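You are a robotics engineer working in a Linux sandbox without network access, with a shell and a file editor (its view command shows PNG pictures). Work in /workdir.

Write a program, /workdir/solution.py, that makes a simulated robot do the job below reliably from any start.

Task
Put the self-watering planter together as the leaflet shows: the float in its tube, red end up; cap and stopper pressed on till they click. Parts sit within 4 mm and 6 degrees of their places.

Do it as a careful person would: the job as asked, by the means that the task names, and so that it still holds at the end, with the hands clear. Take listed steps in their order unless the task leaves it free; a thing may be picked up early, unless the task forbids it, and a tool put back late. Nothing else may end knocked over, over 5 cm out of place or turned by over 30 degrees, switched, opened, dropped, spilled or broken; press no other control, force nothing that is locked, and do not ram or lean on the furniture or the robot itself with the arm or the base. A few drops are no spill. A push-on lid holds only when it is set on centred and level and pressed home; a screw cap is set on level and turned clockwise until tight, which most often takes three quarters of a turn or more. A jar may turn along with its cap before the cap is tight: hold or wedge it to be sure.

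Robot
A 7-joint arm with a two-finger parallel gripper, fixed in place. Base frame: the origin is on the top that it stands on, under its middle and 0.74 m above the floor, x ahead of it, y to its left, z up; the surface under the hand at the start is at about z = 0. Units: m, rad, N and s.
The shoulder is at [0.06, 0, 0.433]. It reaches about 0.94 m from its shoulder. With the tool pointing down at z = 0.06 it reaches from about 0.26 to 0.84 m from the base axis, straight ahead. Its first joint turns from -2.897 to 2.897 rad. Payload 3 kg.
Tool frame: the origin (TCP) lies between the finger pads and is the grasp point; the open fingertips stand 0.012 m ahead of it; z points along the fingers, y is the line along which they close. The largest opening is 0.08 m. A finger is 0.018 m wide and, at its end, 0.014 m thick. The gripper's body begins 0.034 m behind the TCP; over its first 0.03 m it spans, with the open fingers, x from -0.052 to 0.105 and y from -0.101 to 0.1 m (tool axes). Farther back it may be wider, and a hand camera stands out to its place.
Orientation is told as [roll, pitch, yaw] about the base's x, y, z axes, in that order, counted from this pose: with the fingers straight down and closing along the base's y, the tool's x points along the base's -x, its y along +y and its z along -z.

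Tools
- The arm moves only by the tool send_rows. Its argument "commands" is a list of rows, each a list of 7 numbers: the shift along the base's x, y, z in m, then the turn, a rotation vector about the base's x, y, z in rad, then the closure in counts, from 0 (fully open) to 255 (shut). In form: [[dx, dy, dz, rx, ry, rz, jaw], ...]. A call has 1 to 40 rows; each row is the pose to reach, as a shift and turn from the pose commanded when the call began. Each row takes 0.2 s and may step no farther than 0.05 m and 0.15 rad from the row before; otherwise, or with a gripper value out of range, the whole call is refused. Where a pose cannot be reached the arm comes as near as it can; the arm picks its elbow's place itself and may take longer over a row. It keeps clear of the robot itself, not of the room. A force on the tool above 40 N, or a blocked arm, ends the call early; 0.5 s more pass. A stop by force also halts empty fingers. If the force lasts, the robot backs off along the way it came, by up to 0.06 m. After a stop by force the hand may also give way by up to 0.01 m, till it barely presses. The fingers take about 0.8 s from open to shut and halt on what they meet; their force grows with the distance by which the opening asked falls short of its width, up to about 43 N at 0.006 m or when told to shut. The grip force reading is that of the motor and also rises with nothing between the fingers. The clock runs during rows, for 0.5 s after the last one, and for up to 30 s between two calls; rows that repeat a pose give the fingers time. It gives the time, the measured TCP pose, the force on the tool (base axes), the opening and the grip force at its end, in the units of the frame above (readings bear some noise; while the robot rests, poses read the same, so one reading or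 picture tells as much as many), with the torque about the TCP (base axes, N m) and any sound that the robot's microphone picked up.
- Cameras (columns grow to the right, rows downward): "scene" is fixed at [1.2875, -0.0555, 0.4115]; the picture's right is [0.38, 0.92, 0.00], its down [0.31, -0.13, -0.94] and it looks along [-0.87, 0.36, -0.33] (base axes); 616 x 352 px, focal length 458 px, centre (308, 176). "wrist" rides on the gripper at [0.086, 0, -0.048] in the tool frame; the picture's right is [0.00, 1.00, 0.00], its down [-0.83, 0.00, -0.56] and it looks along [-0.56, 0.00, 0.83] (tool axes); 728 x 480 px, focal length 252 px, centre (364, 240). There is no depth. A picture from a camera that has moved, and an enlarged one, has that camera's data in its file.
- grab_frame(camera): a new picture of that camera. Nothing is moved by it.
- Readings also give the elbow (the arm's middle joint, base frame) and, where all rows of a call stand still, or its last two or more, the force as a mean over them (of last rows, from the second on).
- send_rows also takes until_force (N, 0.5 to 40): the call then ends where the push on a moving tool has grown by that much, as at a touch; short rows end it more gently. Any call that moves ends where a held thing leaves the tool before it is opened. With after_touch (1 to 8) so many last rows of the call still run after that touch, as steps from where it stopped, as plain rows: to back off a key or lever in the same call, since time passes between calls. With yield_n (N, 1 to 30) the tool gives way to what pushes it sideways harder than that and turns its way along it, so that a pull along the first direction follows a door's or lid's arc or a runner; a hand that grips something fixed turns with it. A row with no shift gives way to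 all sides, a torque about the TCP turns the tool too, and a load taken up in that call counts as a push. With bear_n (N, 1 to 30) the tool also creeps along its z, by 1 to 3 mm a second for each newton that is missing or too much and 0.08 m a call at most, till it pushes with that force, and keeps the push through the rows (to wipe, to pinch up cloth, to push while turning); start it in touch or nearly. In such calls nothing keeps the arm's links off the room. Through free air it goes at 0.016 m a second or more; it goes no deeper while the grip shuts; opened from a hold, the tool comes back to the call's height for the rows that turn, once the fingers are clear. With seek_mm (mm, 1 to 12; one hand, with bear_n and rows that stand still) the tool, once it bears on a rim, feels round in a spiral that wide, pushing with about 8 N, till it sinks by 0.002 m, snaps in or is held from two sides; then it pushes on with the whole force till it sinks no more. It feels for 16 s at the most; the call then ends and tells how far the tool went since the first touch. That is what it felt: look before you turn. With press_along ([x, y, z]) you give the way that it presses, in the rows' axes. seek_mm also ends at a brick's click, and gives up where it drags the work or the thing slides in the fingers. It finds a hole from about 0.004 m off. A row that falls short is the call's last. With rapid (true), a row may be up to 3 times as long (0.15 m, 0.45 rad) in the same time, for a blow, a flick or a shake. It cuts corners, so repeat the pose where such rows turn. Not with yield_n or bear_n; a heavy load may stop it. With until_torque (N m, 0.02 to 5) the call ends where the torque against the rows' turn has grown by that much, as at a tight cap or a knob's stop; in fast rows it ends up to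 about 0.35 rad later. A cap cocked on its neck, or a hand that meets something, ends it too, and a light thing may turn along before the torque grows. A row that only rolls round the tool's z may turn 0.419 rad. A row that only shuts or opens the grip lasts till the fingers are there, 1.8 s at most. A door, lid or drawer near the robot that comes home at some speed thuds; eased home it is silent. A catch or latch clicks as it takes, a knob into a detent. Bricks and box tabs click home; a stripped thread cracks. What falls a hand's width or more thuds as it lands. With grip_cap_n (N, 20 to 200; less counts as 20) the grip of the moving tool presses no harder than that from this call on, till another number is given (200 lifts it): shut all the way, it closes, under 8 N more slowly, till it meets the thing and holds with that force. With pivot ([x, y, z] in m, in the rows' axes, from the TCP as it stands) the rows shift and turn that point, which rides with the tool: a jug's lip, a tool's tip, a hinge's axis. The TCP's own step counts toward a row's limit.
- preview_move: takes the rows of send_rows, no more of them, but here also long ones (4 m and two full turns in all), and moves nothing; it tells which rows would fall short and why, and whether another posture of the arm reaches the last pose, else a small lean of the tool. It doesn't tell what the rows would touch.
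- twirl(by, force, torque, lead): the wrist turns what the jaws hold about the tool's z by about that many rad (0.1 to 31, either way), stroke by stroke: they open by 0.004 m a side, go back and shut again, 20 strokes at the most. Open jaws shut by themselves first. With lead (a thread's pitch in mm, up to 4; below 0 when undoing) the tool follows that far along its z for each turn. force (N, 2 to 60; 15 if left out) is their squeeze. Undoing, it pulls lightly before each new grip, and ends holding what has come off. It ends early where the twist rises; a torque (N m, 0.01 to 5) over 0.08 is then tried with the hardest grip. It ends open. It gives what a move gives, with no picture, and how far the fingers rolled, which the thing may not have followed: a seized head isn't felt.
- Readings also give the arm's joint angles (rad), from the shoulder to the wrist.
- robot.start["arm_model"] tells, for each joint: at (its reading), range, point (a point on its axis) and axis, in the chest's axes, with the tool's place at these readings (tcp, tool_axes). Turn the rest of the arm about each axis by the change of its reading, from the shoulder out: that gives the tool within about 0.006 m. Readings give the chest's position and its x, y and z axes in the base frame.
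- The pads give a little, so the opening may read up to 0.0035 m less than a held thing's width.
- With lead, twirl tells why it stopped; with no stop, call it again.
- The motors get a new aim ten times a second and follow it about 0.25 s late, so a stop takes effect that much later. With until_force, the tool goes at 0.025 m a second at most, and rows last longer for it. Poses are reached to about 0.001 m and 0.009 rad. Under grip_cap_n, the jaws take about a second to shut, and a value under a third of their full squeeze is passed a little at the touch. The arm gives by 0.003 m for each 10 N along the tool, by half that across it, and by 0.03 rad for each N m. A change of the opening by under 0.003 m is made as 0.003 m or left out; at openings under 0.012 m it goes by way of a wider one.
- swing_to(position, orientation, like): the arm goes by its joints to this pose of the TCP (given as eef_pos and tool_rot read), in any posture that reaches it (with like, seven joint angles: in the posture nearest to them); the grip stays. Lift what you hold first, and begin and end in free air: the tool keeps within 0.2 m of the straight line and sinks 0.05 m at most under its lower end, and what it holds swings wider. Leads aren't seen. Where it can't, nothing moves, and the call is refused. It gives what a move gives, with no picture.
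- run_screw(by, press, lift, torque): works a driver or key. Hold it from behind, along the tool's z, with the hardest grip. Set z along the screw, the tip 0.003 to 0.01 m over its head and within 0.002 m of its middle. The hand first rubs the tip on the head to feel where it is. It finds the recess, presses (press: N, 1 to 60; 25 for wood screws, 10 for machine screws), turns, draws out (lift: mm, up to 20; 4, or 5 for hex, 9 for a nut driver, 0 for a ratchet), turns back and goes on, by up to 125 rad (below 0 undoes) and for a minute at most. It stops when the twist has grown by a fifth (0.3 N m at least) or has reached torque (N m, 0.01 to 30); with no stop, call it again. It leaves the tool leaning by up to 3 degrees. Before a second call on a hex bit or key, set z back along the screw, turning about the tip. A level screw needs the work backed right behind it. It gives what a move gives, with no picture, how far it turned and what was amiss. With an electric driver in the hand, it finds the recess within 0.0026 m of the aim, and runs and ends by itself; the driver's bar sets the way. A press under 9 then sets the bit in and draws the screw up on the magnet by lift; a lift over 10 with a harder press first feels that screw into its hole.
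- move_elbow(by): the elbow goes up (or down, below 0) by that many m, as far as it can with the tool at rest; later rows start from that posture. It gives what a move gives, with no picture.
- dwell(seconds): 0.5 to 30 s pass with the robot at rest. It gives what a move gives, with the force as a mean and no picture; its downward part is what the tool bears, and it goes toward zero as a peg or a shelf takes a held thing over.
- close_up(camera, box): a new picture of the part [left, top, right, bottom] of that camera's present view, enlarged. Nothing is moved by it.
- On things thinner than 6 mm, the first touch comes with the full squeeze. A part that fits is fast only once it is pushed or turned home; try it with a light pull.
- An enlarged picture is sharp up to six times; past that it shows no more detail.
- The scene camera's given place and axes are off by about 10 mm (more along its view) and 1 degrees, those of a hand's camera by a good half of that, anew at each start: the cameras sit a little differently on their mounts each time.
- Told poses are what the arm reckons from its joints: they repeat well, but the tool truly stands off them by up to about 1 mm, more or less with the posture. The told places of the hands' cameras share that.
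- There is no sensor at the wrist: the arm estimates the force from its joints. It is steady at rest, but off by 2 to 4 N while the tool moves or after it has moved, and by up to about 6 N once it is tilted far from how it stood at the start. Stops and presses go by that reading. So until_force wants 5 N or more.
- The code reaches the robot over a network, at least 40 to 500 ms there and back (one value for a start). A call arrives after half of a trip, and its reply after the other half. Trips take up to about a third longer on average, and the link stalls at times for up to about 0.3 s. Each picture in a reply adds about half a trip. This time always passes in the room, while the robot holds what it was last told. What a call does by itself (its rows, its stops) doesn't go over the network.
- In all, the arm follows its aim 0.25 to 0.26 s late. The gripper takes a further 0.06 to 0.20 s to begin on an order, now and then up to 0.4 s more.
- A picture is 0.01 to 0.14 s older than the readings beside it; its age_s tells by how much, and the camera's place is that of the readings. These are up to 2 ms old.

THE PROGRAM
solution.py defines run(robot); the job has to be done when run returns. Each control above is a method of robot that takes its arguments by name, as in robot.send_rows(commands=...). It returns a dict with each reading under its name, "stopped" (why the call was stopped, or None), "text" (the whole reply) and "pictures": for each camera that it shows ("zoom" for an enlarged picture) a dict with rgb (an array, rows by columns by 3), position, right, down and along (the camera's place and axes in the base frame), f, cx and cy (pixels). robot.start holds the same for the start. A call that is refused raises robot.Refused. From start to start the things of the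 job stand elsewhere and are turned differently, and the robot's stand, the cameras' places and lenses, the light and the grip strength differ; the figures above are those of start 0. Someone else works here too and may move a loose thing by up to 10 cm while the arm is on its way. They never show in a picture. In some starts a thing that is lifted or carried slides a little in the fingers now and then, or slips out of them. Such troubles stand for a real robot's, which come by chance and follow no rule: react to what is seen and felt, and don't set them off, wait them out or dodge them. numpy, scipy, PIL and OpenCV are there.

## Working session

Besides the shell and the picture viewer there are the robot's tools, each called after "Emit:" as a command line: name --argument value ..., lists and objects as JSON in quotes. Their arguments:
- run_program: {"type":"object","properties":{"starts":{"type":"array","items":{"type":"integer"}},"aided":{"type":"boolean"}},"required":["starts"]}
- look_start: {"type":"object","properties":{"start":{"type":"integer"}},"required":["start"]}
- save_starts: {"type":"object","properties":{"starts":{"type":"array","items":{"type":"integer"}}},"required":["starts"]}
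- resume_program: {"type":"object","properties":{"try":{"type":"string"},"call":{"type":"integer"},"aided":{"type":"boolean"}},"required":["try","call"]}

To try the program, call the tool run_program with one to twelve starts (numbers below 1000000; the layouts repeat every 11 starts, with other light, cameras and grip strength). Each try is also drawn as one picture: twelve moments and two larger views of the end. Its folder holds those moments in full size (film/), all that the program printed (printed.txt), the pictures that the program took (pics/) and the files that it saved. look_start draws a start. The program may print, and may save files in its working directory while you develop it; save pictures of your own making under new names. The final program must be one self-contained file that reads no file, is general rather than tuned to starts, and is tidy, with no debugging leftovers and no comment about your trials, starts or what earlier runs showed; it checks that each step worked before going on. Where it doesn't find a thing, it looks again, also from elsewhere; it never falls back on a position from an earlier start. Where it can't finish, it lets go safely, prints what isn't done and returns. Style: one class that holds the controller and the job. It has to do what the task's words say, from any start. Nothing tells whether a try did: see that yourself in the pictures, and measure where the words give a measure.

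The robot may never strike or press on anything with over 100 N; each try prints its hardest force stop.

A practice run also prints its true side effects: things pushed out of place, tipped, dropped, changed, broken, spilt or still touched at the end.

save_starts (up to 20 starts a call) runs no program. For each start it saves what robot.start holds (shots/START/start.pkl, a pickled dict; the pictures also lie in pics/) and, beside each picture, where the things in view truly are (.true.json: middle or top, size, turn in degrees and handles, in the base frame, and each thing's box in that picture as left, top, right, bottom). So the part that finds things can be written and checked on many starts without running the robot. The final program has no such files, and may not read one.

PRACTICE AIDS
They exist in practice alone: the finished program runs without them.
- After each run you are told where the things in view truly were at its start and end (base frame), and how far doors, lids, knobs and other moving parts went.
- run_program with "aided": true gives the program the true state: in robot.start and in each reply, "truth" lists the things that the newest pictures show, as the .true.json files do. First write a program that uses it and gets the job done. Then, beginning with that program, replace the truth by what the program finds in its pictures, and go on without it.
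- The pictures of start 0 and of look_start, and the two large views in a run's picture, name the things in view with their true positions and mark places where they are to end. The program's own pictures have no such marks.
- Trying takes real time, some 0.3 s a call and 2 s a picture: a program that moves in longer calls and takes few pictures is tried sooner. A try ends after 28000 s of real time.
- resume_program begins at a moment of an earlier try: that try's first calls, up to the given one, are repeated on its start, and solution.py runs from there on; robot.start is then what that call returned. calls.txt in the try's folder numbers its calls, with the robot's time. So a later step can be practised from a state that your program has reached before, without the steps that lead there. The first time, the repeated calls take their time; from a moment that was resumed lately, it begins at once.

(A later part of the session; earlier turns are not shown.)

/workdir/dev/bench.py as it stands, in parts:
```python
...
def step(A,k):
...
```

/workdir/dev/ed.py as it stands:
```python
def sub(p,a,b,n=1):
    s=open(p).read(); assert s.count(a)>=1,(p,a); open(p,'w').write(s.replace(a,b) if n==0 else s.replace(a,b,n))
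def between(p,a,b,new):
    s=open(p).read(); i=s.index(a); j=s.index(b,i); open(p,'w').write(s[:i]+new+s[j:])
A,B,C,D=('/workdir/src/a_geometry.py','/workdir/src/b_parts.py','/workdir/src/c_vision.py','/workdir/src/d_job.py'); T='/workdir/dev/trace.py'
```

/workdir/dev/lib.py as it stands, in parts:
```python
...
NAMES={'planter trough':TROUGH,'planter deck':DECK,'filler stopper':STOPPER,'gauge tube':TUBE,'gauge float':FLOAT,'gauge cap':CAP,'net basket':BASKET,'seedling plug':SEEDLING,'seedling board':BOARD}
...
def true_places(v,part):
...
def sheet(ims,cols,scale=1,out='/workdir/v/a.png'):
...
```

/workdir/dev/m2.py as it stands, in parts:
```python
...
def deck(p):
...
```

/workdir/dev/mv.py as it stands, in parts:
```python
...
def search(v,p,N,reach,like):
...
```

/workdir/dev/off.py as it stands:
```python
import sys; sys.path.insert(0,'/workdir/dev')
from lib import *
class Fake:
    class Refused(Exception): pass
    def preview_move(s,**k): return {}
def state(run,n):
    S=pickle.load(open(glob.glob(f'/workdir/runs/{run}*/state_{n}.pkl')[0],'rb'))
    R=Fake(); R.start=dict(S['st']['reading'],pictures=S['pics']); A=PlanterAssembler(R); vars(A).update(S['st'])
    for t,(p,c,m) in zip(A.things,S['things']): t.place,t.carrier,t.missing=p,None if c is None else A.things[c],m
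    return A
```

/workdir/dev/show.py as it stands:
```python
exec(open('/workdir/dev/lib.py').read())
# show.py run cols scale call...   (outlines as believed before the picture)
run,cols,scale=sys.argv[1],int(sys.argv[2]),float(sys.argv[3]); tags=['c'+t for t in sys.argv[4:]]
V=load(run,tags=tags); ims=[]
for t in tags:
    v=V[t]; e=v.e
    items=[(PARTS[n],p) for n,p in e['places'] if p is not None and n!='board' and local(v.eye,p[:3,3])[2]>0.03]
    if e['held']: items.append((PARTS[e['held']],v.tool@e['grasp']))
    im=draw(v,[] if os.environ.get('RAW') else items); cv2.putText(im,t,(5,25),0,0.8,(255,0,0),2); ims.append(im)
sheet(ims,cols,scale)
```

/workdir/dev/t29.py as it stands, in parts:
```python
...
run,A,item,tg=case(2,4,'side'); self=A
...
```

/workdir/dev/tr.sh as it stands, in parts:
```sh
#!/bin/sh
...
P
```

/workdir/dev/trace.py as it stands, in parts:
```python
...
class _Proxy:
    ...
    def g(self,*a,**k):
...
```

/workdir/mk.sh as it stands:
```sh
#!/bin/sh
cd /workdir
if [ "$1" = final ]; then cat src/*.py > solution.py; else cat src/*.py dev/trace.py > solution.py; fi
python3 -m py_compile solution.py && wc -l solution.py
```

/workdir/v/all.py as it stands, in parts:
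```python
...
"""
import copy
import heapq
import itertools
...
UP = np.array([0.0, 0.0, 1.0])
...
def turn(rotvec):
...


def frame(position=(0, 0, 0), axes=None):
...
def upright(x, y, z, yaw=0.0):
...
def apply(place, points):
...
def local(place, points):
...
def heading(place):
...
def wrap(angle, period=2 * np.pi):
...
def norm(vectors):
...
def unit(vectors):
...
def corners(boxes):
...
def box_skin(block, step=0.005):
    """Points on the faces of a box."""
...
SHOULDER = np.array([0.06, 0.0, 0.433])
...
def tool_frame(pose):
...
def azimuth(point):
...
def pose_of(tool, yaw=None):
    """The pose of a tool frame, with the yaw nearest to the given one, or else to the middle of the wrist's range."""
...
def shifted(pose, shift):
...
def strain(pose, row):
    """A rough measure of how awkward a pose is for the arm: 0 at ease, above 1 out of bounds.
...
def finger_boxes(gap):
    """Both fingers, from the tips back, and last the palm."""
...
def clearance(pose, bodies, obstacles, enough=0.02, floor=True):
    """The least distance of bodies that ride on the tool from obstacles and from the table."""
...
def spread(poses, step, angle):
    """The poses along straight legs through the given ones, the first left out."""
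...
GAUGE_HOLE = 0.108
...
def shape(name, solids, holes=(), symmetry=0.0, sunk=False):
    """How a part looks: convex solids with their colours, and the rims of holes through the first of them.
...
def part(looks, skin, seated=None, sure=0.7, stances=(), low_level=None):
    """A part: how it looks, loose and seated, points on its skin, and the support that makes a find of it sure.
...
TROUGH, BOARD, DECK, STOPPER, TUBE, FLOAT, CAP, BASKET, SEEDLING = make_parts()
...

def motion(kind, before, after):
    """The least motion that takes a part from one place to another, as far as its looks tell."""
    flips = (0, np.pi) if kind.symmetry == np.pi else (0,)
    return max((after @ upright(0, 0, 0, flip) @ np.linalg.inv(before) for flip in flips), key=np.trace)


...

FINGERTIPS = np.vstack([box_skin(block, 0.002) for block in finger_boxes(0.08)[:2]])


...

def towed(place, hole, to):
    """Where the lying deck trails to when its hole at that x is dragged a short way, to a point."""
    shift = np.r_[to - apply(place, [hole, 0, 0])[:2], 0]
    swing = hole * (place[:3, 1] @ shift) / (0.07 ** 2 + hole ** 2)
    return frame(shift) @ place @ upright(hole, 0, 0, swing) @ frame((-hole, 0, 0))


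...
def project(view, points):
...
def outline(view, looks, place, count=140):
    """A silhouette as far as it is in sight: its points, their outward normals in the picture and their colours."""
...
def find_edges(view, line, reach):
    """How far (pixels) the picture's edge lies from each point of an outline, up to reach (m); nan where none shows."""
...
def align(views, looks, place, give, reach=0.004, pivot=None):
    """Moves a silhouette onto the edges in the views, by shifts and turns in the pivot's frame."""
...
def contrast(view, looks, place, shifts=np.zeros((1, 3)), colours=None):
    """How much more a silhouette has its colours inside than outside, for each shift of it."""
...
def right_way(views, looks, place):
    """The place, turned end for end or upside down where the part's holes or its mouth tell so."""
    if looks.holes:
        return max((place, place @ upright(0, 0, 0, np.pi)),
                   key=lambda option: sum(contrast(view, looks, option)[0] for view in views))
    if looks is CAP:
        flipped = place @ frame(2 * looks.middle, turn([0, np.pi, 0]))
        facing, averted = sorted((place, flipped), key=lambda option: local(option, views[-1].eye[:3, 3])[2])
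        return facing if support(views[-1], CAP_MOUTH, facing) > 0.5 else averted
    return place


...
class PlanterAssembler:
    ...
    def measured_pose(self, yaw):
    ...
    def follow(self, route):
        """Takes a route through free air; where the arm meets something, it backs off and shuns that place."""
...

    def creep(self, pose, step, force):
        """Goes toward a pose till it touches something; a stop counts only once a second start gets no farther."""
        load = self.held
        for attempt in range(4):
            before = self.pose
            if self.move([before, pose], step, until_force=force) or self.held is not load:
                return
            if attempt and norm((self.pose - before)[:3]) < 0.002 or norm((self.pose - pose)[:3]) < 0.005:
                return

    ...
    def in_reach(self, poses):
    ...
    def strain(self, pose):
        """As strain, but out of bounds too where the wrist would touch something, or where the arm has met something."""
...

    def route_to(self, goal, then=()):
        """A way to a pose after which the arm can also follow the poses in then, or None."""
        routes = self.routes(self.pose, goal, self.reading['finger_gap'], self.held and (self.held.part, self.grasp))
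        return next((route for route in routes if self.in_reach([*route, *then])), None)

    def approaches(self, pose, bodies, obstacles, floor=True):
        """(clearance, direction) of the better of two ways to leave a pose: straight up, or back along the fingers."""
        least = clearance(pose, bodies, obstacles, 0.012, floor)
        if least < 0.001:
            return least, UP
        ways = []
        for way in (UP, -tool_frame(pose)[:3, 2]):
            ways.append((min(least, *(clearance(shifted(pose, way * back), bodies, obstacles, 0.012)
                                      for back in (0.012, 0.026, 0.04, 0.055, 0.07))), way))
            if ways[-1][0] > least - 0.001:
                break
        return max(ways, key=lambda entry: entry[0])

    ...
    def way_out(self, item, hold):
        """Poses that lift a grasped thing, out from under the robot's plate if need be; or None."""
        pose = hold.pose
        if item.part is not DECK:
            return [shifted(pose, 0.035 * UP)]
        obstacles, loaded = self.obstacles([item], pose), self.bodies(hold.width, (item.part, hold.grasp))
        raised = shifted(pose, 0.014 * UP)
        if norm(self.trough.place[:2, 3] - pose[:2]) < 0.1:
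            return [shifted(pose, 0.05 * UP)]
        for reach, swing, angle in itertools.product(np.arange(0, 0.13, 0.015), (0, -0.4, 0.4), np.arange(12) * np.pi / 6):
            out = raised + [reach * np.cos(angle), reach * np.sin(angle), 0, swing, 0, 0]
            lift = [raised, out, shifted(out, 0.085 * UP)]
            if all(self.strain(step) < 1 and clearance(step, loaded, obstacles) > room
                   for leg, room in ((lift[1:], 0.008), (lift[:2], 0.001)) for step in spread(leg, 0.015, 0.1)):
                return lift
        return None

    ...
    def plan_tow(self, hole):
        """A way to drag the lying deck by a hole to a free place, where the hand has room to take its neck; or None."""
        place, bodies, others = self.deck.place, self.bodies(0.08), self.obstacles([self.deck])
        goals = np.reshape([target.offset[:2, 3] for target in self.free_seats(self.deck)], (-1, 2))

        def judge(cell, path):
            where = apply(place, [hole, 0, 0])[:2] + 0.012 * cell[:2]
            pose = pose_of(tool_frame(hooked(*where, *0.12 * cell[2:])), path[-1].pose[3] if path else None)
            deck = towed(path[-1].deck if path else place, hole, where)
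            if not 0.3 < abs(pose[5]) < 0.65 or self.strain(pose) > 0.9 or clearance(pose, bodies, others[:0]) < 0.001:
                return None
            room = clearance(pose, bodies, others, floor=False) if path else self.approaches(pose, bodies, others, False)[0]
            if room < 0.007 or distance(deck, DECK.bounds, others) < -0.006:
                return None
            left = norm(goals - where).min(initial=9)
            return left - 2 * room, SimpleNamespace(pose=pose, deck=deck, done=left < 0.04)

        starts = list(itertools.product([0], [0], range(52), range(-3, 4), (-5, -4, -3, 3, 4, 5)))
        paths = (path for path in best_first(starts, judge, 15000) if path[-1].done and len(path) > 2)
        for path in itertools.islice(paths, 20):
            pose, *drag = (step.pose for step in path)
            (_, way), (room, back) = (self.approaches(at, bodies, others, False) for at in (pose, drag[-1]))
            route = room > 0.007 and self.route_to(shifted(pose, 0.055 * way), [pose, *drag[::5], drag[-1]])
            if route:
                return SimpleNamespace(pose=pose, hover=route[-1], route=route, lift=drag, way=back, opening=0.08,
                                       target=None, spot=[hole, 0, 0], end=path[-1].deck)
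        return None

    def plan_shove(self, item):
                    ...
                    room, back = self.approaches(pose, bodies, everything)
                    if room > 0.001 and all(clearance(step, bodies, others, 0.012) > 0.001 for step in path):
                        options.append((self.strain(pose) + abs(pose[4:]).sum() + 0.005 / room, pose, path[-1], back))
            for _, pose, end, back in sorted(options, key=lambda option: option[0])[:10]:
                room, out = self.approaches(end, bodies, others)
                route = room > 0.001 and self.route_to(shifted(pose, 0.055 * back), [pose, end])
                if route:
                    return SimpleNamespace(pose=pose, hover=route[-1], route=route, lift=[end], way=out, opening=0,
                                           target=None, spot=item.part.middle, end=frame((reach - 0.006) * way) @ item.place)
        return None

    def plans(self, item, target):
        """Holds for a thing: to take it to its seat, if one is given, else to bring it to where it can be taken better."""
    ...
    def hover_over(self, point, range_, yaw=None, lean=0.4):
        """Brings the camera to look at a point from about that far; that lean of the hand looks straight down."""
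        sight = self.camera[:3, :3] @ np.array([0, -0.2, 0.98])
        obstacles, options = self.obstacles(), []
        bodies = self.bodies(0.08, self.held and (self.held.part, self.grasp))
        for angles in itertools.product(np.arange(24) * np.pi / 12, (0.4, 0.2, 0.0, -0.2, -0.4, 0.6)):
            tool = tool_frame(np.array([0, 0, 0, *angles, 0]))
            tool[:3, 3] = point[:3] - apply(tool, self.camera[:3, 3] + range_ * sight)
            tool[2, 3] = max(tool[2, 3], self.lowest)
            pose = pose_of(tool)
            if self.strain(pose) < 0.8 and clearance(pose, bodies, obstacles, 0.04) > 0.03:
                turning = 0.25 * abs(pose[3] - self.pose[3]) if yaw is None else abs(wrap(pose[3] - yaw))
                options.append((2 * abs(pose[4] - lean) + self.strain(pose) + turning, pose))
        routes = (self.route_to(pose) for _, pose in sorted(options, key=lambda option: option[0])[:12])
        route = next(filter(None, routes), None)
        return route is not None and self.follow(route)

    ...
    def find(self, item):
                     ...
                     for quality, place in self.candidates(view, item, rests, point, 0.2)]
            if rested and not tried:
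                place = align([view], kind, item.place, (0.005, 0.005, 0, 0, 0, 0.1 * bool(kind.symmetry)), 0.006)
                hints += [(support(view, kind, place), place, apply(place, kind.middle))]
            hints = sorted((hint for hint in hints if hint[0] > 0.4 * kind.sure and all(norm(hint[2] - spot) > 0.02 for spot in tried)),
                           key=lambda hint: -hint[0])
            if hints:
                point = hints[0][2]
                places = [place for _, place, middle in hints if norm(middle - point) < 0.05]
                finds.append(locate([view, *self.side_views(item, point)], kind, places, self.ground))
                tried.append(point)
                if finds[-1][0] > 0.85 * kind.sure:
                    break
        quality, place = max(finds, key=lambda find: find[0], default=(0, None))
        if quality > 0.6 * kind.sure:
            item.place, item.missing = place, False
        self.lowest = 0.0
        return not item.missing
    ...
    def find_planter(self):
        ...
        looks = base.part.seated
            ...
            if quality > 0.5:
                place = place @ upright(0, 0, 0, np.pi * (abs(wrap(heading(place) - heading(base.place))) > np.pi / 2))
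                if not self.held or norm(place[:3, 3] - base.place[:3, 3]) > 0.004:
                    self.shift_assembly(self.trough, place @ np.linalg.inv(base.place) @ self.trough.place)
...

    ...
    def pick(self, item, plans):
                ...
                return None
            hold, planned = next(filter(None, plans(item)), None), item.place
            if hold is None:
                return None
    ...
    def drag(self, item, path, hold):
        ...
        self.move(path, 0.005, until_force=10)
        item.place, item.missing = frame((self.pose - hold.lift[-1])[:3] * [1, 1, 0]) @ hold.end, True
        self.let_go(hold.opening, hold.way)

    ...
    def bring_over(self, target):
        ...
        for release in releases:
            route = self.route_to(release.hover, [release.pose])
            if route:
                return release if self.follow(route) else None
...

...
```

```bash
cd /workdir; cat > /tmp/e2.py <<'E'
exec(open('dev/ed.py').read())
# tow: no wedge, trail
sub(B,'''FINGERTIPS = np.vstack([box_skin(block, 0.002) for block in finger_boxes(0.08)[:2]])
''','''FINGERTIPS = np.vstack([np.linspace(*edge, 40) for block in finger_boxes(0.08)[:2]
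                        for edge in itertools.combinations(corners(block[None]), 2) if np.equal(*edge).sum() == 2])
''')
sub(B,'''def towed(place, hole, to):''','''def climbs(pose, way):
    """Whether the dipped fingertip leads that way with an edge so shallow that it would climb out of the hole."""
    points = apply(tool_frame(pose), FINGERTIPS)
    upper, lower = ((points[points[:, 2] < level] @ way).max() for level in (0.005, 0.003))
    return upper - lower > 0.002


def towed(place, hole, to):''')
sub(D,'''            room = clearance(pose, bodies, others, floor=False) if path else''','''            if path and climbs(pose, unit(np.r_[where - path[-1].where, 0])):
                return None
            room = clearance(pose, bodies, others, floor=False) if path else''')
sub(D,"SimpleNamespace(pose=pose, deck=deck, done=left < 0.04)","SimpleNamespace(pose=pose, where=where, deck=deck, done=left < 0.04)")
sub(D,"target=None, spot=[hole, 0, 0], end=path[-1].deck)","target=None, spot=[hole, 0, 0], trail=[step.deck for step in path])")
sub(D,"target=None, spot=item.part.middle, end=frame((reach - 0.006) * way) @ item.place)","target=None, spot=item.part.middle,\n                                           trail=[item.place, frame((reach - 0.006) * way) @ item.place])")
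sub(D,'''        item.place, item.missing = frame((self.pose - hold.lift[-1])[:3] * [1, 1, 0]) @ hold.end, True
''','''        shifts = (self.pose - [hold.pose, *hold.lift])[:, :3] * [1, 1, 0]
        nearest = np.argmin(norm(shifts))
        item.place, item.missing = frame(shifts[nearest]) @ hold.trail[nearest], True
''')
# orientation hunch
sub(B,'''def motion(kind, before, after):''','''def turned_like(place, model):
    """An oblong part's place, turned end for end if it then lies more like the model."""
    return place @ upright(0, 0, 0, np.pi * (place[:3, 0] @ model[:3, 0] < 0))


def motion(kind, before, after):''')
sub(C,'''        return max((place, place @ upright(0, 0, 0, np.pi)),
                   key=lambda option: sum(contrast(view, looks, option)[0] for view in views))
''','''        turned = place @ upright(0, 0, 0, np.pi)
        gain = max(contrast(view, looks, turned)[0] for view in views) - max(contrast(view, looks, place)[0] for view in views)
        return turned if gain > 0.015 else place
''')
sub(D,'''                place = place @ upright(0, 0, 0, np.pi * (abs(wrap(heading(place) - heading(base.place))) > np.pi / 2))
''','''                place = turned_like(place, base.place)
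''')
sub(D,'''                places = [place for _, place, middle in hints if norm(middle - point) < 0.05]
''','''                places = [turned_like(place, item.place) if kind.holes else place
                          for _, place, middle in hints if norm(middle - point) < 0.05]
''')
# unwind
sub(D,'''    def creep(self, pose, step, force):''','''    def unwind(self):
        """Swings the empty hand back to the arm's usual posture where the wrist has rolled over, which bars most ways."""
        roll, bend = self.reading['joint angles'][4:6]
        if abs(roll) < 1.5 or bend > 0.2 or self.held:
            return
        rises = (self.route_to(np.r_[self.pose[:2], max(self.pose[2], z), self.pose[3:]]) for z in (0.28, 0.24, 0.2, 0.16))
        route = next(filter(None, rises), None)
        if route and self.follow(route):
            angle = float(np.clip(azimuth(self.pose), -1.2, 1.2))
            position = SHOULDER + turn(angle * UP) @ [0.42, 0, -0.1]
            with contextlib.suppress(self.robot.Refused):
                self.reading = self.robot.swing_to(position=position.tolist(), orientation=[0, 0, angle + 0.8],
                                                   like=[angle, -0.2, 0, 2.6, 0, 0.75, -0.8])
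            self.pose = self.measured_pose(None)

    def creep(self, pose, step, force):''')
sub(A,"import copy\n","import contextlib\nimport copy\n")
sub(D,'''        sight = self.camera[:3, :3] @ np.array([0, -0.2, 0.98])
''','''        self.unwind()
        sight = self.camera[:3, :3] @ np.array([0, -0.2, 0.98])
''')
sub(D,'''            hold, planned = next(filter(None, plans(item)), None), item.place
''','''            self.unwind()
            hold, planned = next(filter(None, plans(item)), None), item.place
''')
# low carry
between(D,"    def route_to(self, goal, then=()):","    def approaches(self",'''    def route_to(self, goal, then=(), first=()):
        """A way to a pose, by those in first, after which the arm can also follow the poses in then; or None."""
        load = self.held and (self.held.part, self.grasp)
        routes = ([*first, *route] for route in self.routes([self.pose, *first][-1], goal, self.reading['finger_gap'], load))
        return next((route for route in routes if self.in_reach([*route, *then])), None)

    def low_way(self, goal):
        """Poses that take the load toward a goal at its present level, so that it would not fall far."""
        obstacles, bodies, ways = self.obstacles(), self.bodies(self.width, (self.held.part, self.grasp)), [[self.pose]]

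        def free(pose):
            return self.strain(pose) < 0.8 and clearance(pose, bodies, obstacles) > 0.012

        for aside, angles in itertools.product((0, 0.05, 0.1, 0.15), (goal[3:], self.pose[3:])):
            ways.append([self.pose])
            for corner in (self.pose, np.r_[goal[:2], self.pose[2], angles]):
                leg = [ways[-1][-1], shifted(corner, -aside * self.row[:3, 1])]
                ways[-1].append([leg[0], *itertools.takewhile(free, spread(leg, 0.02, 0.15))][-1])
        return min(ways, key=lambda way: norm((way[-1] - goal) * [1, 1, 0, 0.04, 0.04, 0.04]))[1:]

''')
sub(D,'''            route = self.route_to(release.hover, [release.pose])
''','''            route = (self.route_to(release.hover, [release.pose], self.low_way(release.hover))
                     or self.route_to(release.hover, [release.pose]))
''')
sub(D,"return [shifted(pose, 0.035 * UP)]","return [shifted(pose, 0.04 * UP)]")
E
python3 /tmp/e2.py; ./mk.sh; cd dev; cat > t39.py <<'E'
from off import *
M=pickle.load(open('/workdir/shots/0/start.pkl','rb'))['arm_model']
def fk(q):
    P=np.eye(4)
    for p,a,at,x in zip(M['point'],M['axis'],M['at'],q):
        P=P@frame(p)@frame(axes=turn(np.array(a)*(x-at)))@frame(-np.array(p))
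    return frame((0,0,.4327))@P@frame(M['tcp'],np.array(M['tool_axes']).T)
print(pose_of(fk([1,-0.2,0,2.6,0,0.75,-0.8])), SHOULDER+turn(UP)@[.42,0,-.1])
for q in ([1.4,.6,-.7,2.3,-2.3,-.5,-.8],[1.6,.4,.4,2.2,-2.9,-.6,.2],[1.8,.4,.2,2.3,-2.3,-.4,1.2],[.5,1.,.3,2.,-2.3,-.4,-1.5]):
    p=pose_of(fk(q)); a=np.clip(azimuth(p),-1.2,1.2)
    print(np.array([pose_of(fk(x)) for x in np.linspace(q,[a,-.2,0,2.6,0,.75,-.8],6)]))
A=state('033_start30',27)
t=time.time(); h=A.plan_tow(GAUGE_HOLE); print(time.time()-t)
if h: print(np.array([h.pose,*h.lift])[::2])
E
python3 t39.py
cat > t40.py <<'E'
from lib import *
for run in sys.argv[1:]:
  for d in sorted(glob.glob(f'/workdir/runs/{run}*')):
    L=pickle.load(open(d+'/log.pkl','rb')); T=L[-1]['truth']
    if run==sys.argv[1] and d.endswith('25'): print(T[0])
    tr=[t for t in T if t['name']=='planter trough'][0]; P=upright(*tr['centre'][:2],0,np.radians(tr['yaw'])); s=d[-8:]
    for t in T:
        k=NAMES.get(t['name'])
        if k in (DECK,STOPPER,TUBE,FLOAT,CAP,BASKET,SEEDLING):
            c=local(P,t['centre']); x={'tube':.108,'float':.108,'cap':.108,'deck':0,'stopper':0}.get(k.name,.056*np.sign(c[0]))
            s+=' %s %.1f'%(k.name[:3],norm(c[:2]-[x,0])*1e3)+('/%s'%t['tilt'] if t['tilt'] else '')
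    print(s)
E
python3 t40.py 033 032 030
```

```text
2026 solution.py
[0.289 0.357 0.324 1.8   0.006 0.006] [0.287 0.353 0.333]
[[ 0.301  0.284  0.142  3.962  0.01   0.007]
 [ 0.333  0.373  0.172  3.481  0.285 -0.158]
 [ 0.38   0.407  0.225  2.929  0.355 -0.327]
 [ 0.407  0.39   0.272  2.424  0.267 -0.372]
 [ 0.392  0.352  0.302  2.008  0.126 -0.249]
 [ 0.335  0.324  0.324  1.667  0.006  0.006]]
[[-0.159  0.319  0.227  4.729 -0.126 -0.26 ]
 [-0.178  0.408  0.258  4.197  0.032 -0.487]
 [-0.099  0.513  0.3    3.584  0.129 -0.612]
 [ 0.048  0.547  0.33   2.969  0.144 -0.587]
 [ 0.175  0.488  0.333  2.43   0.102 -0.376]
 [ 0.214  0.396  0.324  2.     0.006  0.006]]
[[-0.231  0.319  0.205  3.147 -0.41  -0.008]
 [-0.188  0.437  0.242  2.97  -0.397 -0.317]
 [-0.074  0.52   0.281  2.704 -0.269 -0.488]
 [ 0.066  0.529  0.308  2.393 -0.108 -0.483]
 [ 0.173  0.472  0.32   2.141  0.015 -0.305]
 [ 0.214  0.396  0.324  2.     0.006  0.006]]
[[ 0.214  0.405  0.047  4.439  0.253 -0.502]
 [ 0.261  0.469  0.095  3.979  0.247 -0.318]
 [ 0.302  0.495  0.16   3.473  0.301 -0.231]
 [ 0.315  0.482  0.23   2.937  0.299 -0.232]
 [ 0.287  0.442  0.286  2.432  0.179 -0.196]
 [ 0.214  0.396  0.324  2.     0.006  0.006]]
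13.556899547576904
[[-0.219  0.315  0.038  4.44  -0.36  -0.48 ]
 [-0.21   0.314  0.033  4.44  -0.36  -0.36 ]
 [-0.212  0.311  0.033  4.44  -0.12  -0.36 ]
 [-0.2    0.306  0.033  4.56  -0.12  -0.36 ]
 [-0.187  0.303  0.032  4.56   0.    -0.36 ]
 [-0.176  0.298  0.032  4.68   0.    -0.36 ]
 [-0.164  0.294  0.033  4.68   0.12  -0.36 ]
 [-0.152  0.289  0.033  4.8    0.12  -0.36 ]
 [-0.14   0.284  0.033  4.92   0.12  -0.36 ]
 [-0.126  0.284  0.038  4.92   0.12  -0.48 ]
 [-0.112  0.28   0.038  5.04   0.12  -0.48 ]
 [-0.106  0.276  0.043  5.16   0.12  -0.6  ]
 [-0.093  0.273  0.043  5.16   0.24  -0.6  ]
 [-0.069  0.273  0.043  5.16   0.24  -0.6  ]
 [-0.058  0.276  0.043  5.16   0.12  -0.6  ]
 [-0.058  0.292  0.042  5.16   0.    -0.6  ]
 [-0.046  0.304  0.042  5.16   0.    -0.6  ]
 [-0.034  0.316  0.042  5.16   0.    -0.6  ]
 [-0.024  0.32   0.042  5.04   0.    -0.6  ]
 [-0.012  0.316  0.043  5.04   0.12  -0.6  ]
 [-0.013  0.316  0.043  4.92   0.24  -0.6  ]
 [ 0.011  0.316  0.043  4.92   0.24  -0.6  ]
 [ 0.022  0.321  0.043  4.8    0.24  -0.6  ]
 [ 0.046  0.321  0.043  4.8    0.24  -0.6  ]
 [ 0.058  0.325  0.043  4.68   0.24  -0.6  ]
 [ 0.082  0.325  0.043  4.68   0.24  -0.6  ]
 [ 0.106  0.325  0.043  4.68   0.24  -0.6  ]
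 [ 0.118  0.33   0.043  4.56   0.24  -0.6  ]
 [ 0.142  0.33   0.043  4.56   0.24  -0.6  ]
 [ 0.154  0.334  0.043  4.56   0.12  -0.6  ]
 [ 0.167  0.338  0.043  4.44   0.12  -0.6  ]
 [ 0.191  0.338  0.043  4.44   0.12  -0.6  ]]
{'name': 'planter trough', 'centre': [0.427, 0.294, 0.035], 'size': [0.27, 0.1, 0.07], 'yaw': 4.0, 'tilt': 0, 'foot_top_z': [0.0, 0.07]}
_start25 dec 1.4 tub 1.6 flo 2.6 bas 2.1 see 2.7 bas 1.6 see 2.3 sto 1.4 cap 1.6
_start26 dec 2.2 tub 4.1 flo 4.7 bas 2.6 see 3.3 bas 1.1 see 0.3 sto 2.2 cap 4.1
_start27 dec 1.4 tub 0.4 flo 0.4 bas 1.5 see 3.3 bas 0.9 see 0.9 sto 1.4 cap 0.4
_start28 dec 1.0 tub 2.0 flo 3.3 bas 0.7 see 2.5 bas 1.7 see 1.2 sto 1.0 cap 2.0
_start29 dec 1.0 tub 2.2 flo 1.8 bas 2.5 see 2.5 bas 0.8 see 1.7 sto 1.0 cap 2.2
_start30 dec 347.6 tub 120.1 flo 178.3 bas 155.2 see 294.1 bas 226.6 see 357.5 sto 412.6 cap 241.3
_start31 dec 1.0 tub 2.2 flo 2.0 bas 0.6 see 0.6 bas 1.3 see 1.9 sto 1.0 cap 2.2
_start32 dec 0.0 tub 0.6 flo 0.6 bas 0.9 see 1.5 bas 1.2 see 550.5/84 sto 0.0 cap 0.6
_start33 dec 0.0 tub 0.8 flo 1.3 bas 0.1 see 2.2 bas 1.0 see 1.0 sto 0.0 cap 0.8
_start34 dec 1.4 tub 2.3 flo 3.2 bas 1.0 see 1.4 bas 1.4 see 2.8 sto 1.4 cap 2.3
_start35 dec 1.4 tub 0.4 flo 0.9 bas 1.4 see 0.1 bas 0.1 see 0.1 sto 1.4 cap 0.4
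_start22 dec 0.0 tub 1.1 flo 1.1 bas 0.1 see 1.0 bas 1.0 see 1.0 sto 0.0 cap 1.1
_start23 dec 1.4 tub 1.3 flo 1.3 bas 0.0 see 1.0 bas 1.0 see 0.0 sto 1.4 cap 1.3
0_start0 dec 312.5 tub 106.9 flo 162.2 bas 139.5 see 277.8 bas 210.3 see 340.5 sto 394.8 cap 224.9
_start10 dec 1.0 tub 1.5 flo 1.5 bas 1.2 see 0.2 bas 0.9 see 2.6 sto 1.0 cap 1.5
0_start6 dec 1.4 tub 35.7/90 flo 198.5 bas 334.1/75 see 3.0 bas 1.6 see 375.5 sto 1.4 cap 261.9
```

```bash
cd /workdir; cat > dev/t41.py <<'E'
from lib import *
import re
for run in sys.argv[1:]:
  for d in sorted(glob.glob(f'/workdir/runs/{run}*')):
    if not os.path.exists(d+'/log.pkl'): continue
    L=pickle.load(open(d+'/log.pkl','rb')); s=d[-7:]; last=None
    for e in L:
        T=e['truth']; tr=[t for t in T if t['name']=='planter trough']; de=[t for t in T if t['name']=='planter deck']
        if tr and de and abs(de[0]['centre'][2]-.07)<.001:
            c=(tuple(np.round((np.array(de[0]['centre'])-tr[0]['centre'])[:2]*1e3).astype(int).tolist()),de[0]['yaw']-tr[0]['yaw'])
            if c!=last: s+=' %s:%s'%(e['tag'],c); last=c
    t=open(d+'/trace.txt').read()
    f=re.search(r'find_planter.*?err(\[.*?\]) (\S+)',t); g=re.search(r"sight_load.*deck.*?err(\[.*?\]) (\S+) (\S+)'",t)
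    print(s,'| trough',*f.groups(),'| load',*(g.groups() if g else ()))
E
cd dev; python3 t41.py 033 032 | sed 's/  */ /g'
```

```text
start25 c44:((0, -1), 0.0) c63:((-1, -1), 0.0) | trough [-0.3 -1.3 0. ] dyaw-0.3 | load [-0.2 1. 0.5] dyaw-0.2 tilt0.2/0
start26 c45:((-1, -2), 0.0) | trough [-1.4 -2.3 -0. ] dyaw-0.4 | load [-0.8 -0. 2.8] dyaw0.3 tilt0.4/1
start27 c44:((1, 1), 0.0) | trough [ 2.1 1.3 -0. ] dyaw0.6 | load [ 1.7 1.9 -1.1] dyaw0.7 tilt0.9/0
start28 c45:((-1, -1), 0.0) c1125:((0, -1), 0.0) | trough [-0.6 -0.2 -0. ] dyaw-0.0 | load [ 0.2 -0.1 -0. ] dyaw-0.2 tilt0.8/0
start29 c43:((0, 0), 0.0) c61:((1, 0), 0.0) | trough [1. 1.2 0. ] dyaw0.4 | load [ 1. 0.9 -0.9] dyaw-0.6 tilt0.3/0
start30 | trough [1. 1. 0.] dyaw-0.2 | load
start31 c48:((0, -1), 0.0) c67:((0, 0), 1.0) c125:((1, 0), 1.0) | trough [-0.1 -1.1 0. ] dyaw0.6 | load [-0.4 -0.8 0.2] dyaw0.4 tilt0.6/0
start32 c44:((0, 0), 1.0) c63:((1, 0), 0.0) c80:((0, 0), 0.0) | trough [-1. 0.3 0. ] dyaw1.0 | load [-1.1 0.9 0.6] dyaw0.2 tilt0.8/1
start33 c45:((-1, -1), 0.0) c65:((-1, 0), 0.0) c117:((0, 0), 0.0) | trough [-1. -2.9 0. ] dyaw-0.4 | load [ 0.4 -1.7 0.8] dyaw-0.6 tilt0.2/0
start34 c55:((0, 1), 0.0) c74:((1, -1), 0.0) c126:((1, 0), 0.0) c143:((1, -1), 0.0) | trough [0.6 1.4 0. ] dyaw0.4 | load [-1.5 0.9 0.3] dyaw0.1 tilt0.3/0
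start35 c45:((-1, -1), 0.0) | trough [-0.7 -1.8 0. ] dyaw0.1 | load [ 0.2 -0.1 0.7] dyaw-0.4 tilt0.4/0
start22 c44:((0, 0), -1.0) c65:((0, 0), 0.0) | trough [-0.9 -0.3 -0.1] dyaw-0.7 | load [-0.6 -0.6 -0.3] dyaw-0.0 tilt0.8/0
start23 c58:((0, 0), 0.0) c77:((1, -1), 0.0) | trough [-1.2 -0. 0. ] dyaw0.0 | load [-0.9 -0.3 0.2] dyaw-0.7 tilt0.9/0
```

View /workdir/start0/pics/000_scene.png

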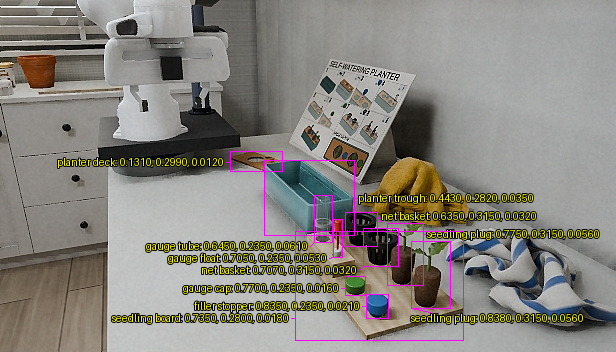

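```bash
cd /workdir; for d in runs/033* runs/032* runs/030*; do echo $(basename $d) $(grep -m1 "^   trough" $d/trace.txt | sed 's/.*err//') "|" $(grep -m1 "^find_planter" $d/trace.txt | sed 's/.*err//')  "|" $(grep -m1 "^   deck" $d/trace.txt | sed 's/.*err//') "|" $(grep -m1 "^   stopper" $d/trace.txt | sed 's/.*err//'); done | sed 's/tilt0.0\/0//g'; python3 dev/show.py 033_start26 2 1 27 41 ; dev/tr.sh 033_start26 24 45 | grep -v "off \[" | cut -c1-150
```

```text
033_start25 [-0.1 -1.4 0. ] dyaw-0.2  | [-0.3 -1.3 0. ] dyaw-0.3 ') | [-0.8 0.4 -0. ] dyaw-0.4  | [-0.8 0.2 -0. ] 
033_start26 [-1.7 -2.6 -0. ] dyaw-0.3  | [-1.4 -2.3 -0. ] dyaw-0.4 ') | [ 0.2 -1.4 -0. ] dyaw0.1  | [-0.1 -1.1 -0. ] 
033_start27 [ 1.5 0. -0. ] dyaw0.4  | [ 2.1 1.3 -0. ] dyaw0.6 ') | [ 1.9 1.4 -0. ] dyaw-0.2  | [ 1.2 1.2 -0. ] 
033_start28 [-1. -0.5 -0. ] dyaw-0.0  | [-0.6 -0.2 -0. ] dyaw-0.0 ') | [-0.7 0.7 -0.1] dyaw0.3  | [-0.8 0. -0. ] 
033_start29 [0.9 0.4 0. ] dyaw0.2  | [1. 1.2 0. ] dyaw0.4 ') | [ 1.8 1.3 -0. ] dyaw-0.0  | [ 1.2 1.2 -0. ] 
033_start30 [ 0.7 -0. 0. ] dyaw-0.5  | [1. 1. 0.] dyaw-0.2 ') | [ 0.2 1. -0.1] dyaw-0.5  | [ 1.9 0.3 -0. ] 
033_start31 [ 0.1 -1.1 0. ] dyaw0.5  | [-0.1 -1.1 0. ] dyaw0.6 ') | [-0.3 -0.5 0. ] dyaw-0.6  | [-0.6 -0. -0. ] 
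033_start32 [-2.1 -0.6 0. ] dyaw0.7  | [-1. 0.3 0. ] dyaw1.0 ') | [-0.7 0.3 0. ] dyaw-0.6  | [-1.1 0.7 -0.1] 
033_start33 [-0.7 -2.6 -0. ] dyaw-0.3  | [-1. -2.9 0. ] dyaw-0.4 ') | [-0.1 -1.5 -0. ] dyaw-0.1  | [-0.7 -1.7 -0. ] 
033_start34 [ 0.8 -0.2 0. ] dyaw0.1  | [0.6 1.4 0. ] dyaw0.4 ') | [0.9 1.8 0. ] dyaw-0.0  | [ 0. 0.6 -0. ] 
033_start35 [-1.3 -1.7 0. ] dyaw-0.1  | [-0.7 -1.8 0. ] dyaw0.1 ') | [-1.4 -0.5 0. ] dyaw0.1  | [-0.4 -1.3 -0. ] 
032_start22 [-0.6 -1.1 -0.1] dyaw-0.4  | [-0.9 -0.3 -0.1] dyaw-0.7 ') | [ 0.1 0.1 -0.1] dyaw-0.1  | [-0.2 -0.5 -0. ] 
032_start23 [-1.2 0.1 0. ] dyaw0.2  | [-1.2 -0. 0. ] dyaw0.0 ') | [-0.7 1.3 0.1] dyaw0.1  | [-1.5 0.9 0. ] 
030_start0 [ 3.8 -2.8 -0. ] dyaw-0.6  | [ 3.8 -2.8 -0. ] dyaw-0.6 ') | [ 3.7 -1.5 -0. ] dyaw-0.3  |
030_start10 [-0.3 -1.7 -0. ] dyaw0.6  | [-0.4 -1.4 -0. ] dyaw0.9 ') | [-0.2 -1.2 -0. ] dyaw-0.6  | [-1.6 -0.4 -0. ] 
030_start6 [-0.8 -1.8 -0. ] dyaw-0.2  | [-1.4 -0.5 0. ] dyaw-0.0 ') | [-0.4 -0.9 0.1] dyaw0.3  | [-1.3 -0.7 -0. ] 
study #24 [-0.1, 5.1, -12.0]
survey #24
 trough@[0.401 0.259 0.035] err[-1.7 -2.6 -0. ] dyaw-0.3 tilt0.0/0
 deck@[0.079 0.269 0.012] err[ 0.2 -1.4 -0. ] dyaw0.1 tilt0.0/0
 stopper@[0.835 0.234 0.021] err[-0.1 -1.1 -0. ] tilt0.0/0
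 cap@[0.77 0.234 0.016] err[-0.2 -1.1 0. ] tilt0.0/0
 float@[0.704 0.234 0.053] err[-0.7 -1.3 0. ] tilt0.0/0
 board@[0.734 0.279 0.018] err[-0.6 -1.2 -0. ] dyaw0.0 tilt0.0/0
 tube@[0.644 0.234 0.061] err[-1. -1.3 -0. ] tilt0.0/0
 basket@[0.634 0.314 0.032] err[-1. -0.9 0. ] tilt0.0/0
 basket@[0.706 0.314 0.032] err[-0.7 -0.8 -0. ] tilt0.0/0
 seedling@[0.838 0.314 0.056] err[-0. -0.5 0.2] dyaw0.1 tilt0.0/0
 seedling@[0.775 0.315 0.056] err[-0.4 -0.5 0.2] dyaw-0.1 tilt0.0/0
 #26 [0.342 0.274 0.243] [2.88 0.4 0. ] gap 0.0802 F [1.0, -0.2, -1.0]
find_planter #27 (True, 'trough@[0.402 0.26 0.035] err[-1.4 -2.3 -0. ] dyaw-0.4 tilt0.0/0')
STEP #27 deck
plan #28 ('deck', (([0.079, 0.269, 0.022, 2.079, 0.68 , 0. ]), (0.048), ([0., 0., 1.]), (3.08)))
 #29 [0.342 0.274 0.243] [2.88 0.4 0. ] gap 0.0479 F [1.0, -0.1, -0.9]
 #30 [0.079 0.268 0.077] [ 2.08 0.68 -0. ] gap 0.0479 F [1.4, -0.6, -0.3]
refresh #31 (True, 'deck@[0.08 0.27 0.012] err[ 1.1 0.2 -0. ] dyaw0.6 tilt0.0/0')
 #32 [0.08 0.27 0.078] [ 2.08 0.68 -0. ] gap 0.0479 F [1.7, -1.1, -0.5]
 #33 [0.08 0.27 0.022] [ 2.09 0.68 -0. ] gap 0.0479 F [0.5, -0.6, -0.1] 7
between_fingers #34 (True, 'deck@[0.08 0.27 0.012] err[ 1.1 0.2 -0. ] dyaw0.6 tilt0.0/0')
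 #35 [0.081 0.271 0.022] [2.09 0.69 0. ] gap 0.0289 F [0.5, -0.4, -0.3]
 #36 [0.092 0.277 0.121] [1.69 0.68 0. ] gap 0.0289 F [0.6, 0.8, -3.8]
pick #36 (True, 'deck', '')
 #38 [0.402 0.261 0.117] [ 2.01 0.68 -0. ] gap 0.0289 F [0.8, -0.5, -1.6]
sight_load #39 ('deck@[0.401 0.261 0.11 ] err[-0.8 -0. 2.8] dyaw0.3 tilt0.4/1', (0.94))
sight_planter #39 (True, 'trough@[0.402 0.26 0.035] err[-1.4 -2.3 -0. ] dyaw-0.4 tilt0.0/0')
 #40 [0.402 0.259 0.093] [2.02 0.68 0. ] gap 0.0289 F [0.6, 0.4, -1.3] 15
 #41 [0.402 0.26 0.081] [2.02 0.69 0. ] gap 0.0289 F [1.5, 1.1, -0.6] 6 row 8: touch
 #42 [0.402 0.26 0.08 ] [2.02 0.69 0. ] gap 0.0289 F [1.4, 1.5, 0.2] 6 row 4: touch
lower #42 (True, 'deck', ([-0. , 0.8, 2.7]), 0, ([2.02, 0.69, 0. ]))
 #43 [0.402 0.259 0.08 ] [ 2.02 0.69 -0. ] gap 0.0376 F [1.1, 1.6, -1.3]
 #44 [0.402 0.259 0.145] [2.02 0.69 0. ] gap 0.0376 F [0.7, -0.5, -2.5]
insert #44 (True, 'deck')
inspect #45 (True, 'deck@[0.402 0.261 0.071] err[0.3 1. 0.8] dyaw-0.4 tilt0.0/0', ([1. , 1.2, 0.8]))
STEP #45 stopperTraceback (most recent call last):
  File "/workdir/dev/show.py", line 6, in <module>
    v=V[t]; e=v.e
      ~^^^
KeyError: 'c41'
```

View /workdir/v/a.png

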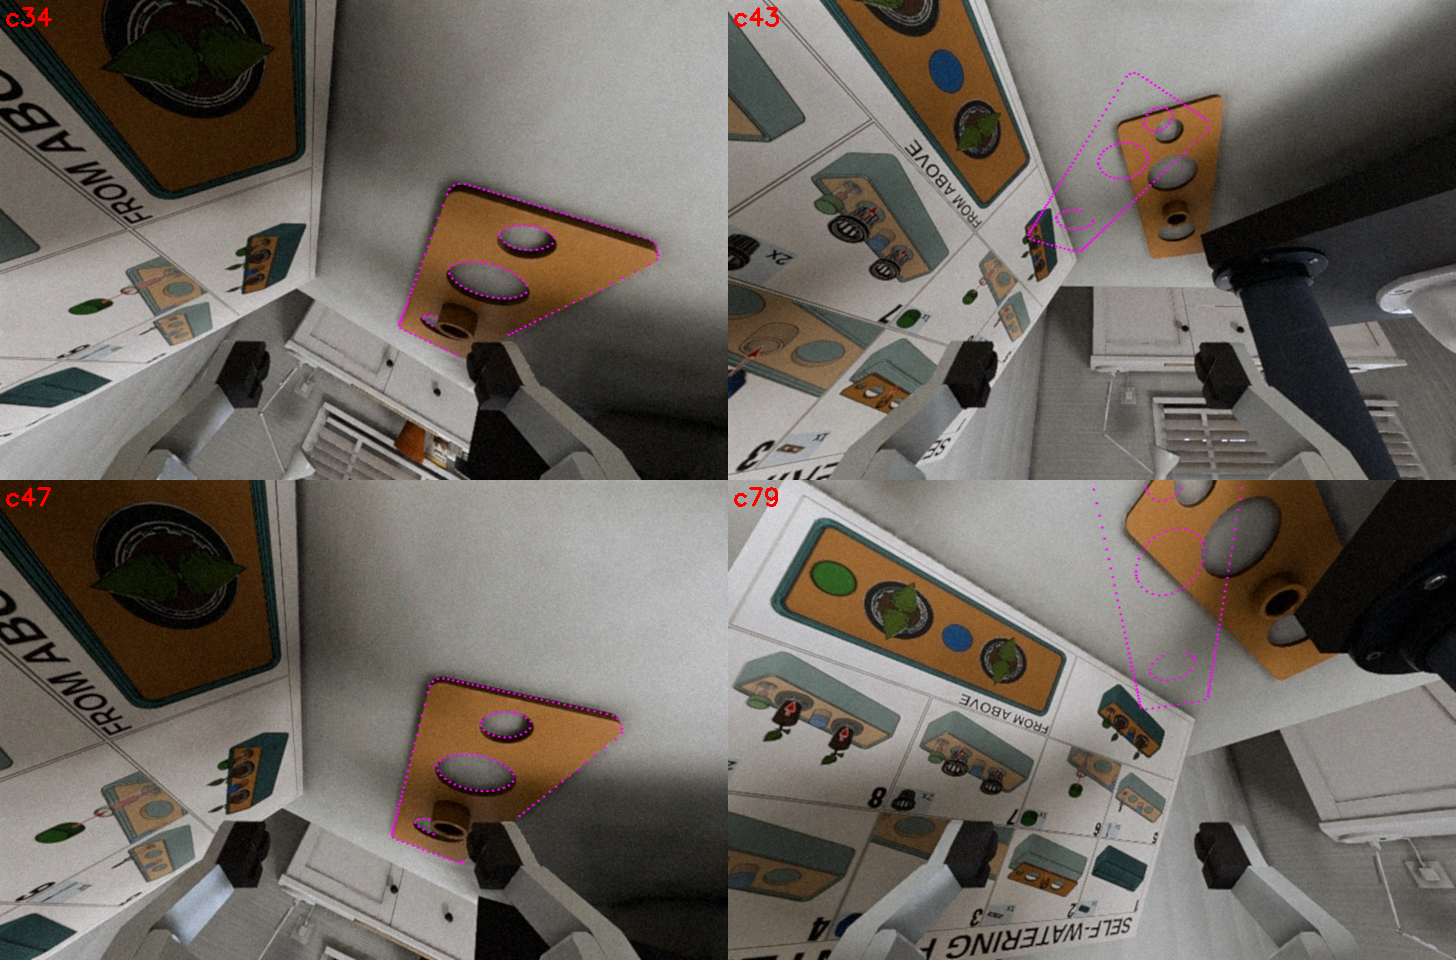

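```bash
cd /workdir/dev; cat > t42.py <<'E'
from lib import *
import re
ims=[]
for d in sorted(glob.glob('/workdir/runs/033*'))+sorted(glob.glob('/workdir/runs/032*')):
    run=os.path.basename(d); n=re.search(r'find_planter #(\d+)',open(d+'/trace.txt').read()).group(1)
    v=load(run,tags=['c'+n])['c'+n]; P=true_places(v,TROUGH)[0]
    f=align([v],TROUGH,P,(.005,.005,0,0,0,.03))
    line=outline(v,TROUGH,f); m=find_edges(v,line,.002); q=local(f,line.points); mm=m*local(v.eye,line.points)[:,2]/v.f*1e3
    s=''
    for name,sel in (('+y',(q[:,1]>.045)&(abs(q[:,0])<.12)),('-y',(q[:,1]<-.045)&(abs(q[:,0])<.12)),('+x',(q[:,0]>.13)),('-x',q[:,0]<-.13)):
        s+=' %s %.2f(%d/%d z%.0f)'%(name,np.nanmedian(mm[sel]),np.isfinite(mm[sel]).sum(),sel.sum(),q[sel,2].mean()*1e3)
    print(run,(local(P,f[:3,3])*1e3).round(1),local(P,v.eye[:3,3]).round(2),s)
    if run[-2:] in('26','33','27','34'):
        u=project(v,apply(f,corners(TROUGH.bounds))); a,b=u.min(0).astype(int)-10,u.max(0).astype(int)+10
        im=np.clip(v.rgb,0,255).astype('u1')[max(a[1],0):b[1],max(a[0],0):b[0]]; 
        ims.append(np.ascontiguousarray(np.rot90(im)) if im.shape[0]>im.shape[1] else im)
sheet(ims,2)
E
python3 t42.py
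```

```text
033_start25 [-0.4 -1.2  0. ] [-0.01  0.    0.32]  +y -0.13(32/47 z68) -y -0.51(45/47 z68) +x -0.04(21/21 z68) -x -0.26(17/17 z68)
033_start26 [-0.1 -2.  -0. ] [-0.01 -0.    0.33]  +y -0.43(14/46 z69) -y -0.14(48/48 z69) +x 0.00(21/21 z69) -x -0.48(1/17 z69)
033_start27 [2.1 1.2 0. ] [ 0.01 -0.    0.32]  +y -0.18(32/47 z68) -y 0.02(45/47 z68) +x -0.05(21/21 z68) -x -0.21(17/17 z68)
033_start28 [-0.5 -0.3  0. ] [-0.   -0.01  0.31]  +y 0.70(23/46 z69) -y 0.05(47/48 z69) +x -0.11(21/21 z69) -x -0.27(17/17 z69)
033_start29 [0.7 1.4 0. ] [ 0.01 -0.    0.33]  +y 0.01(22/46 z68) -y 0.03(48/48 z68) +x -0.15(21/21 z68) -x -0.63(15/17 z68)
033_start30 [1.4 0.4 0. ] [0.01 0.01 0.32]  +y -0.08(30/48 z68) -y -0.03(43/46 z68) +x -0.07(21/21 z68) -x -0.11(17/17 z68)
033_start31 [-0.3 -0.2  0. ] [-0.   -0.    0.33]  +y -0.40(22/46 z68) -y -0.10(47/48 z68) +x -0.09(21/21 z68) -x -0.30(17/17 z68)
033_start32 [-1.   0.2  0. ] [-0.01  0.    0.31]  +y -0.23(27/47 z69) -y -0.07(48/48 z68) +x 0.15(21/21 z68) -x 0.58(16/16 z68)
033_start33 [-1.1 -2.1  0. ] [-0.01 -0.    0.33]  +y -0.38(19/47 z68) -y -0.05(43/47 z68) +x 0.07(21/21 z68) -x 0.02(17/17 z68)
033_start34 [0.6 1.6 0. ] [-0.    0.    0.32]  +y -0.14(14/46 z68) -y -0.02(48/48 z68) +x 0.04(21/21 z68) -x 0.06(17/17 z68)
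033_start35 [-0.8 -1.8  0. ] [ 0.   -0.01  0.32]  +y -0.27(25/47 z68) -y -0.05(47/47 z68) +x 0.19(21/21 z68) -x 0.24(16/17 z68)
032_start22 [-0.9 -0.1 -0. ] [-0.01  0.    0.32]  +y -0.59(22/47 z69) -y 0.03(47/47 z69) +x -0.14(21/21 z69) -x -0.33(17/17 z69)
032_start23 [-1.2  0.1  0. ] [0.   0.01 0.31]  +y -0.48(37/46 z68) -y -0.49(41/48 z68) +x -0.05(21/21 z68) -x -0.91(17/17 z68)
```

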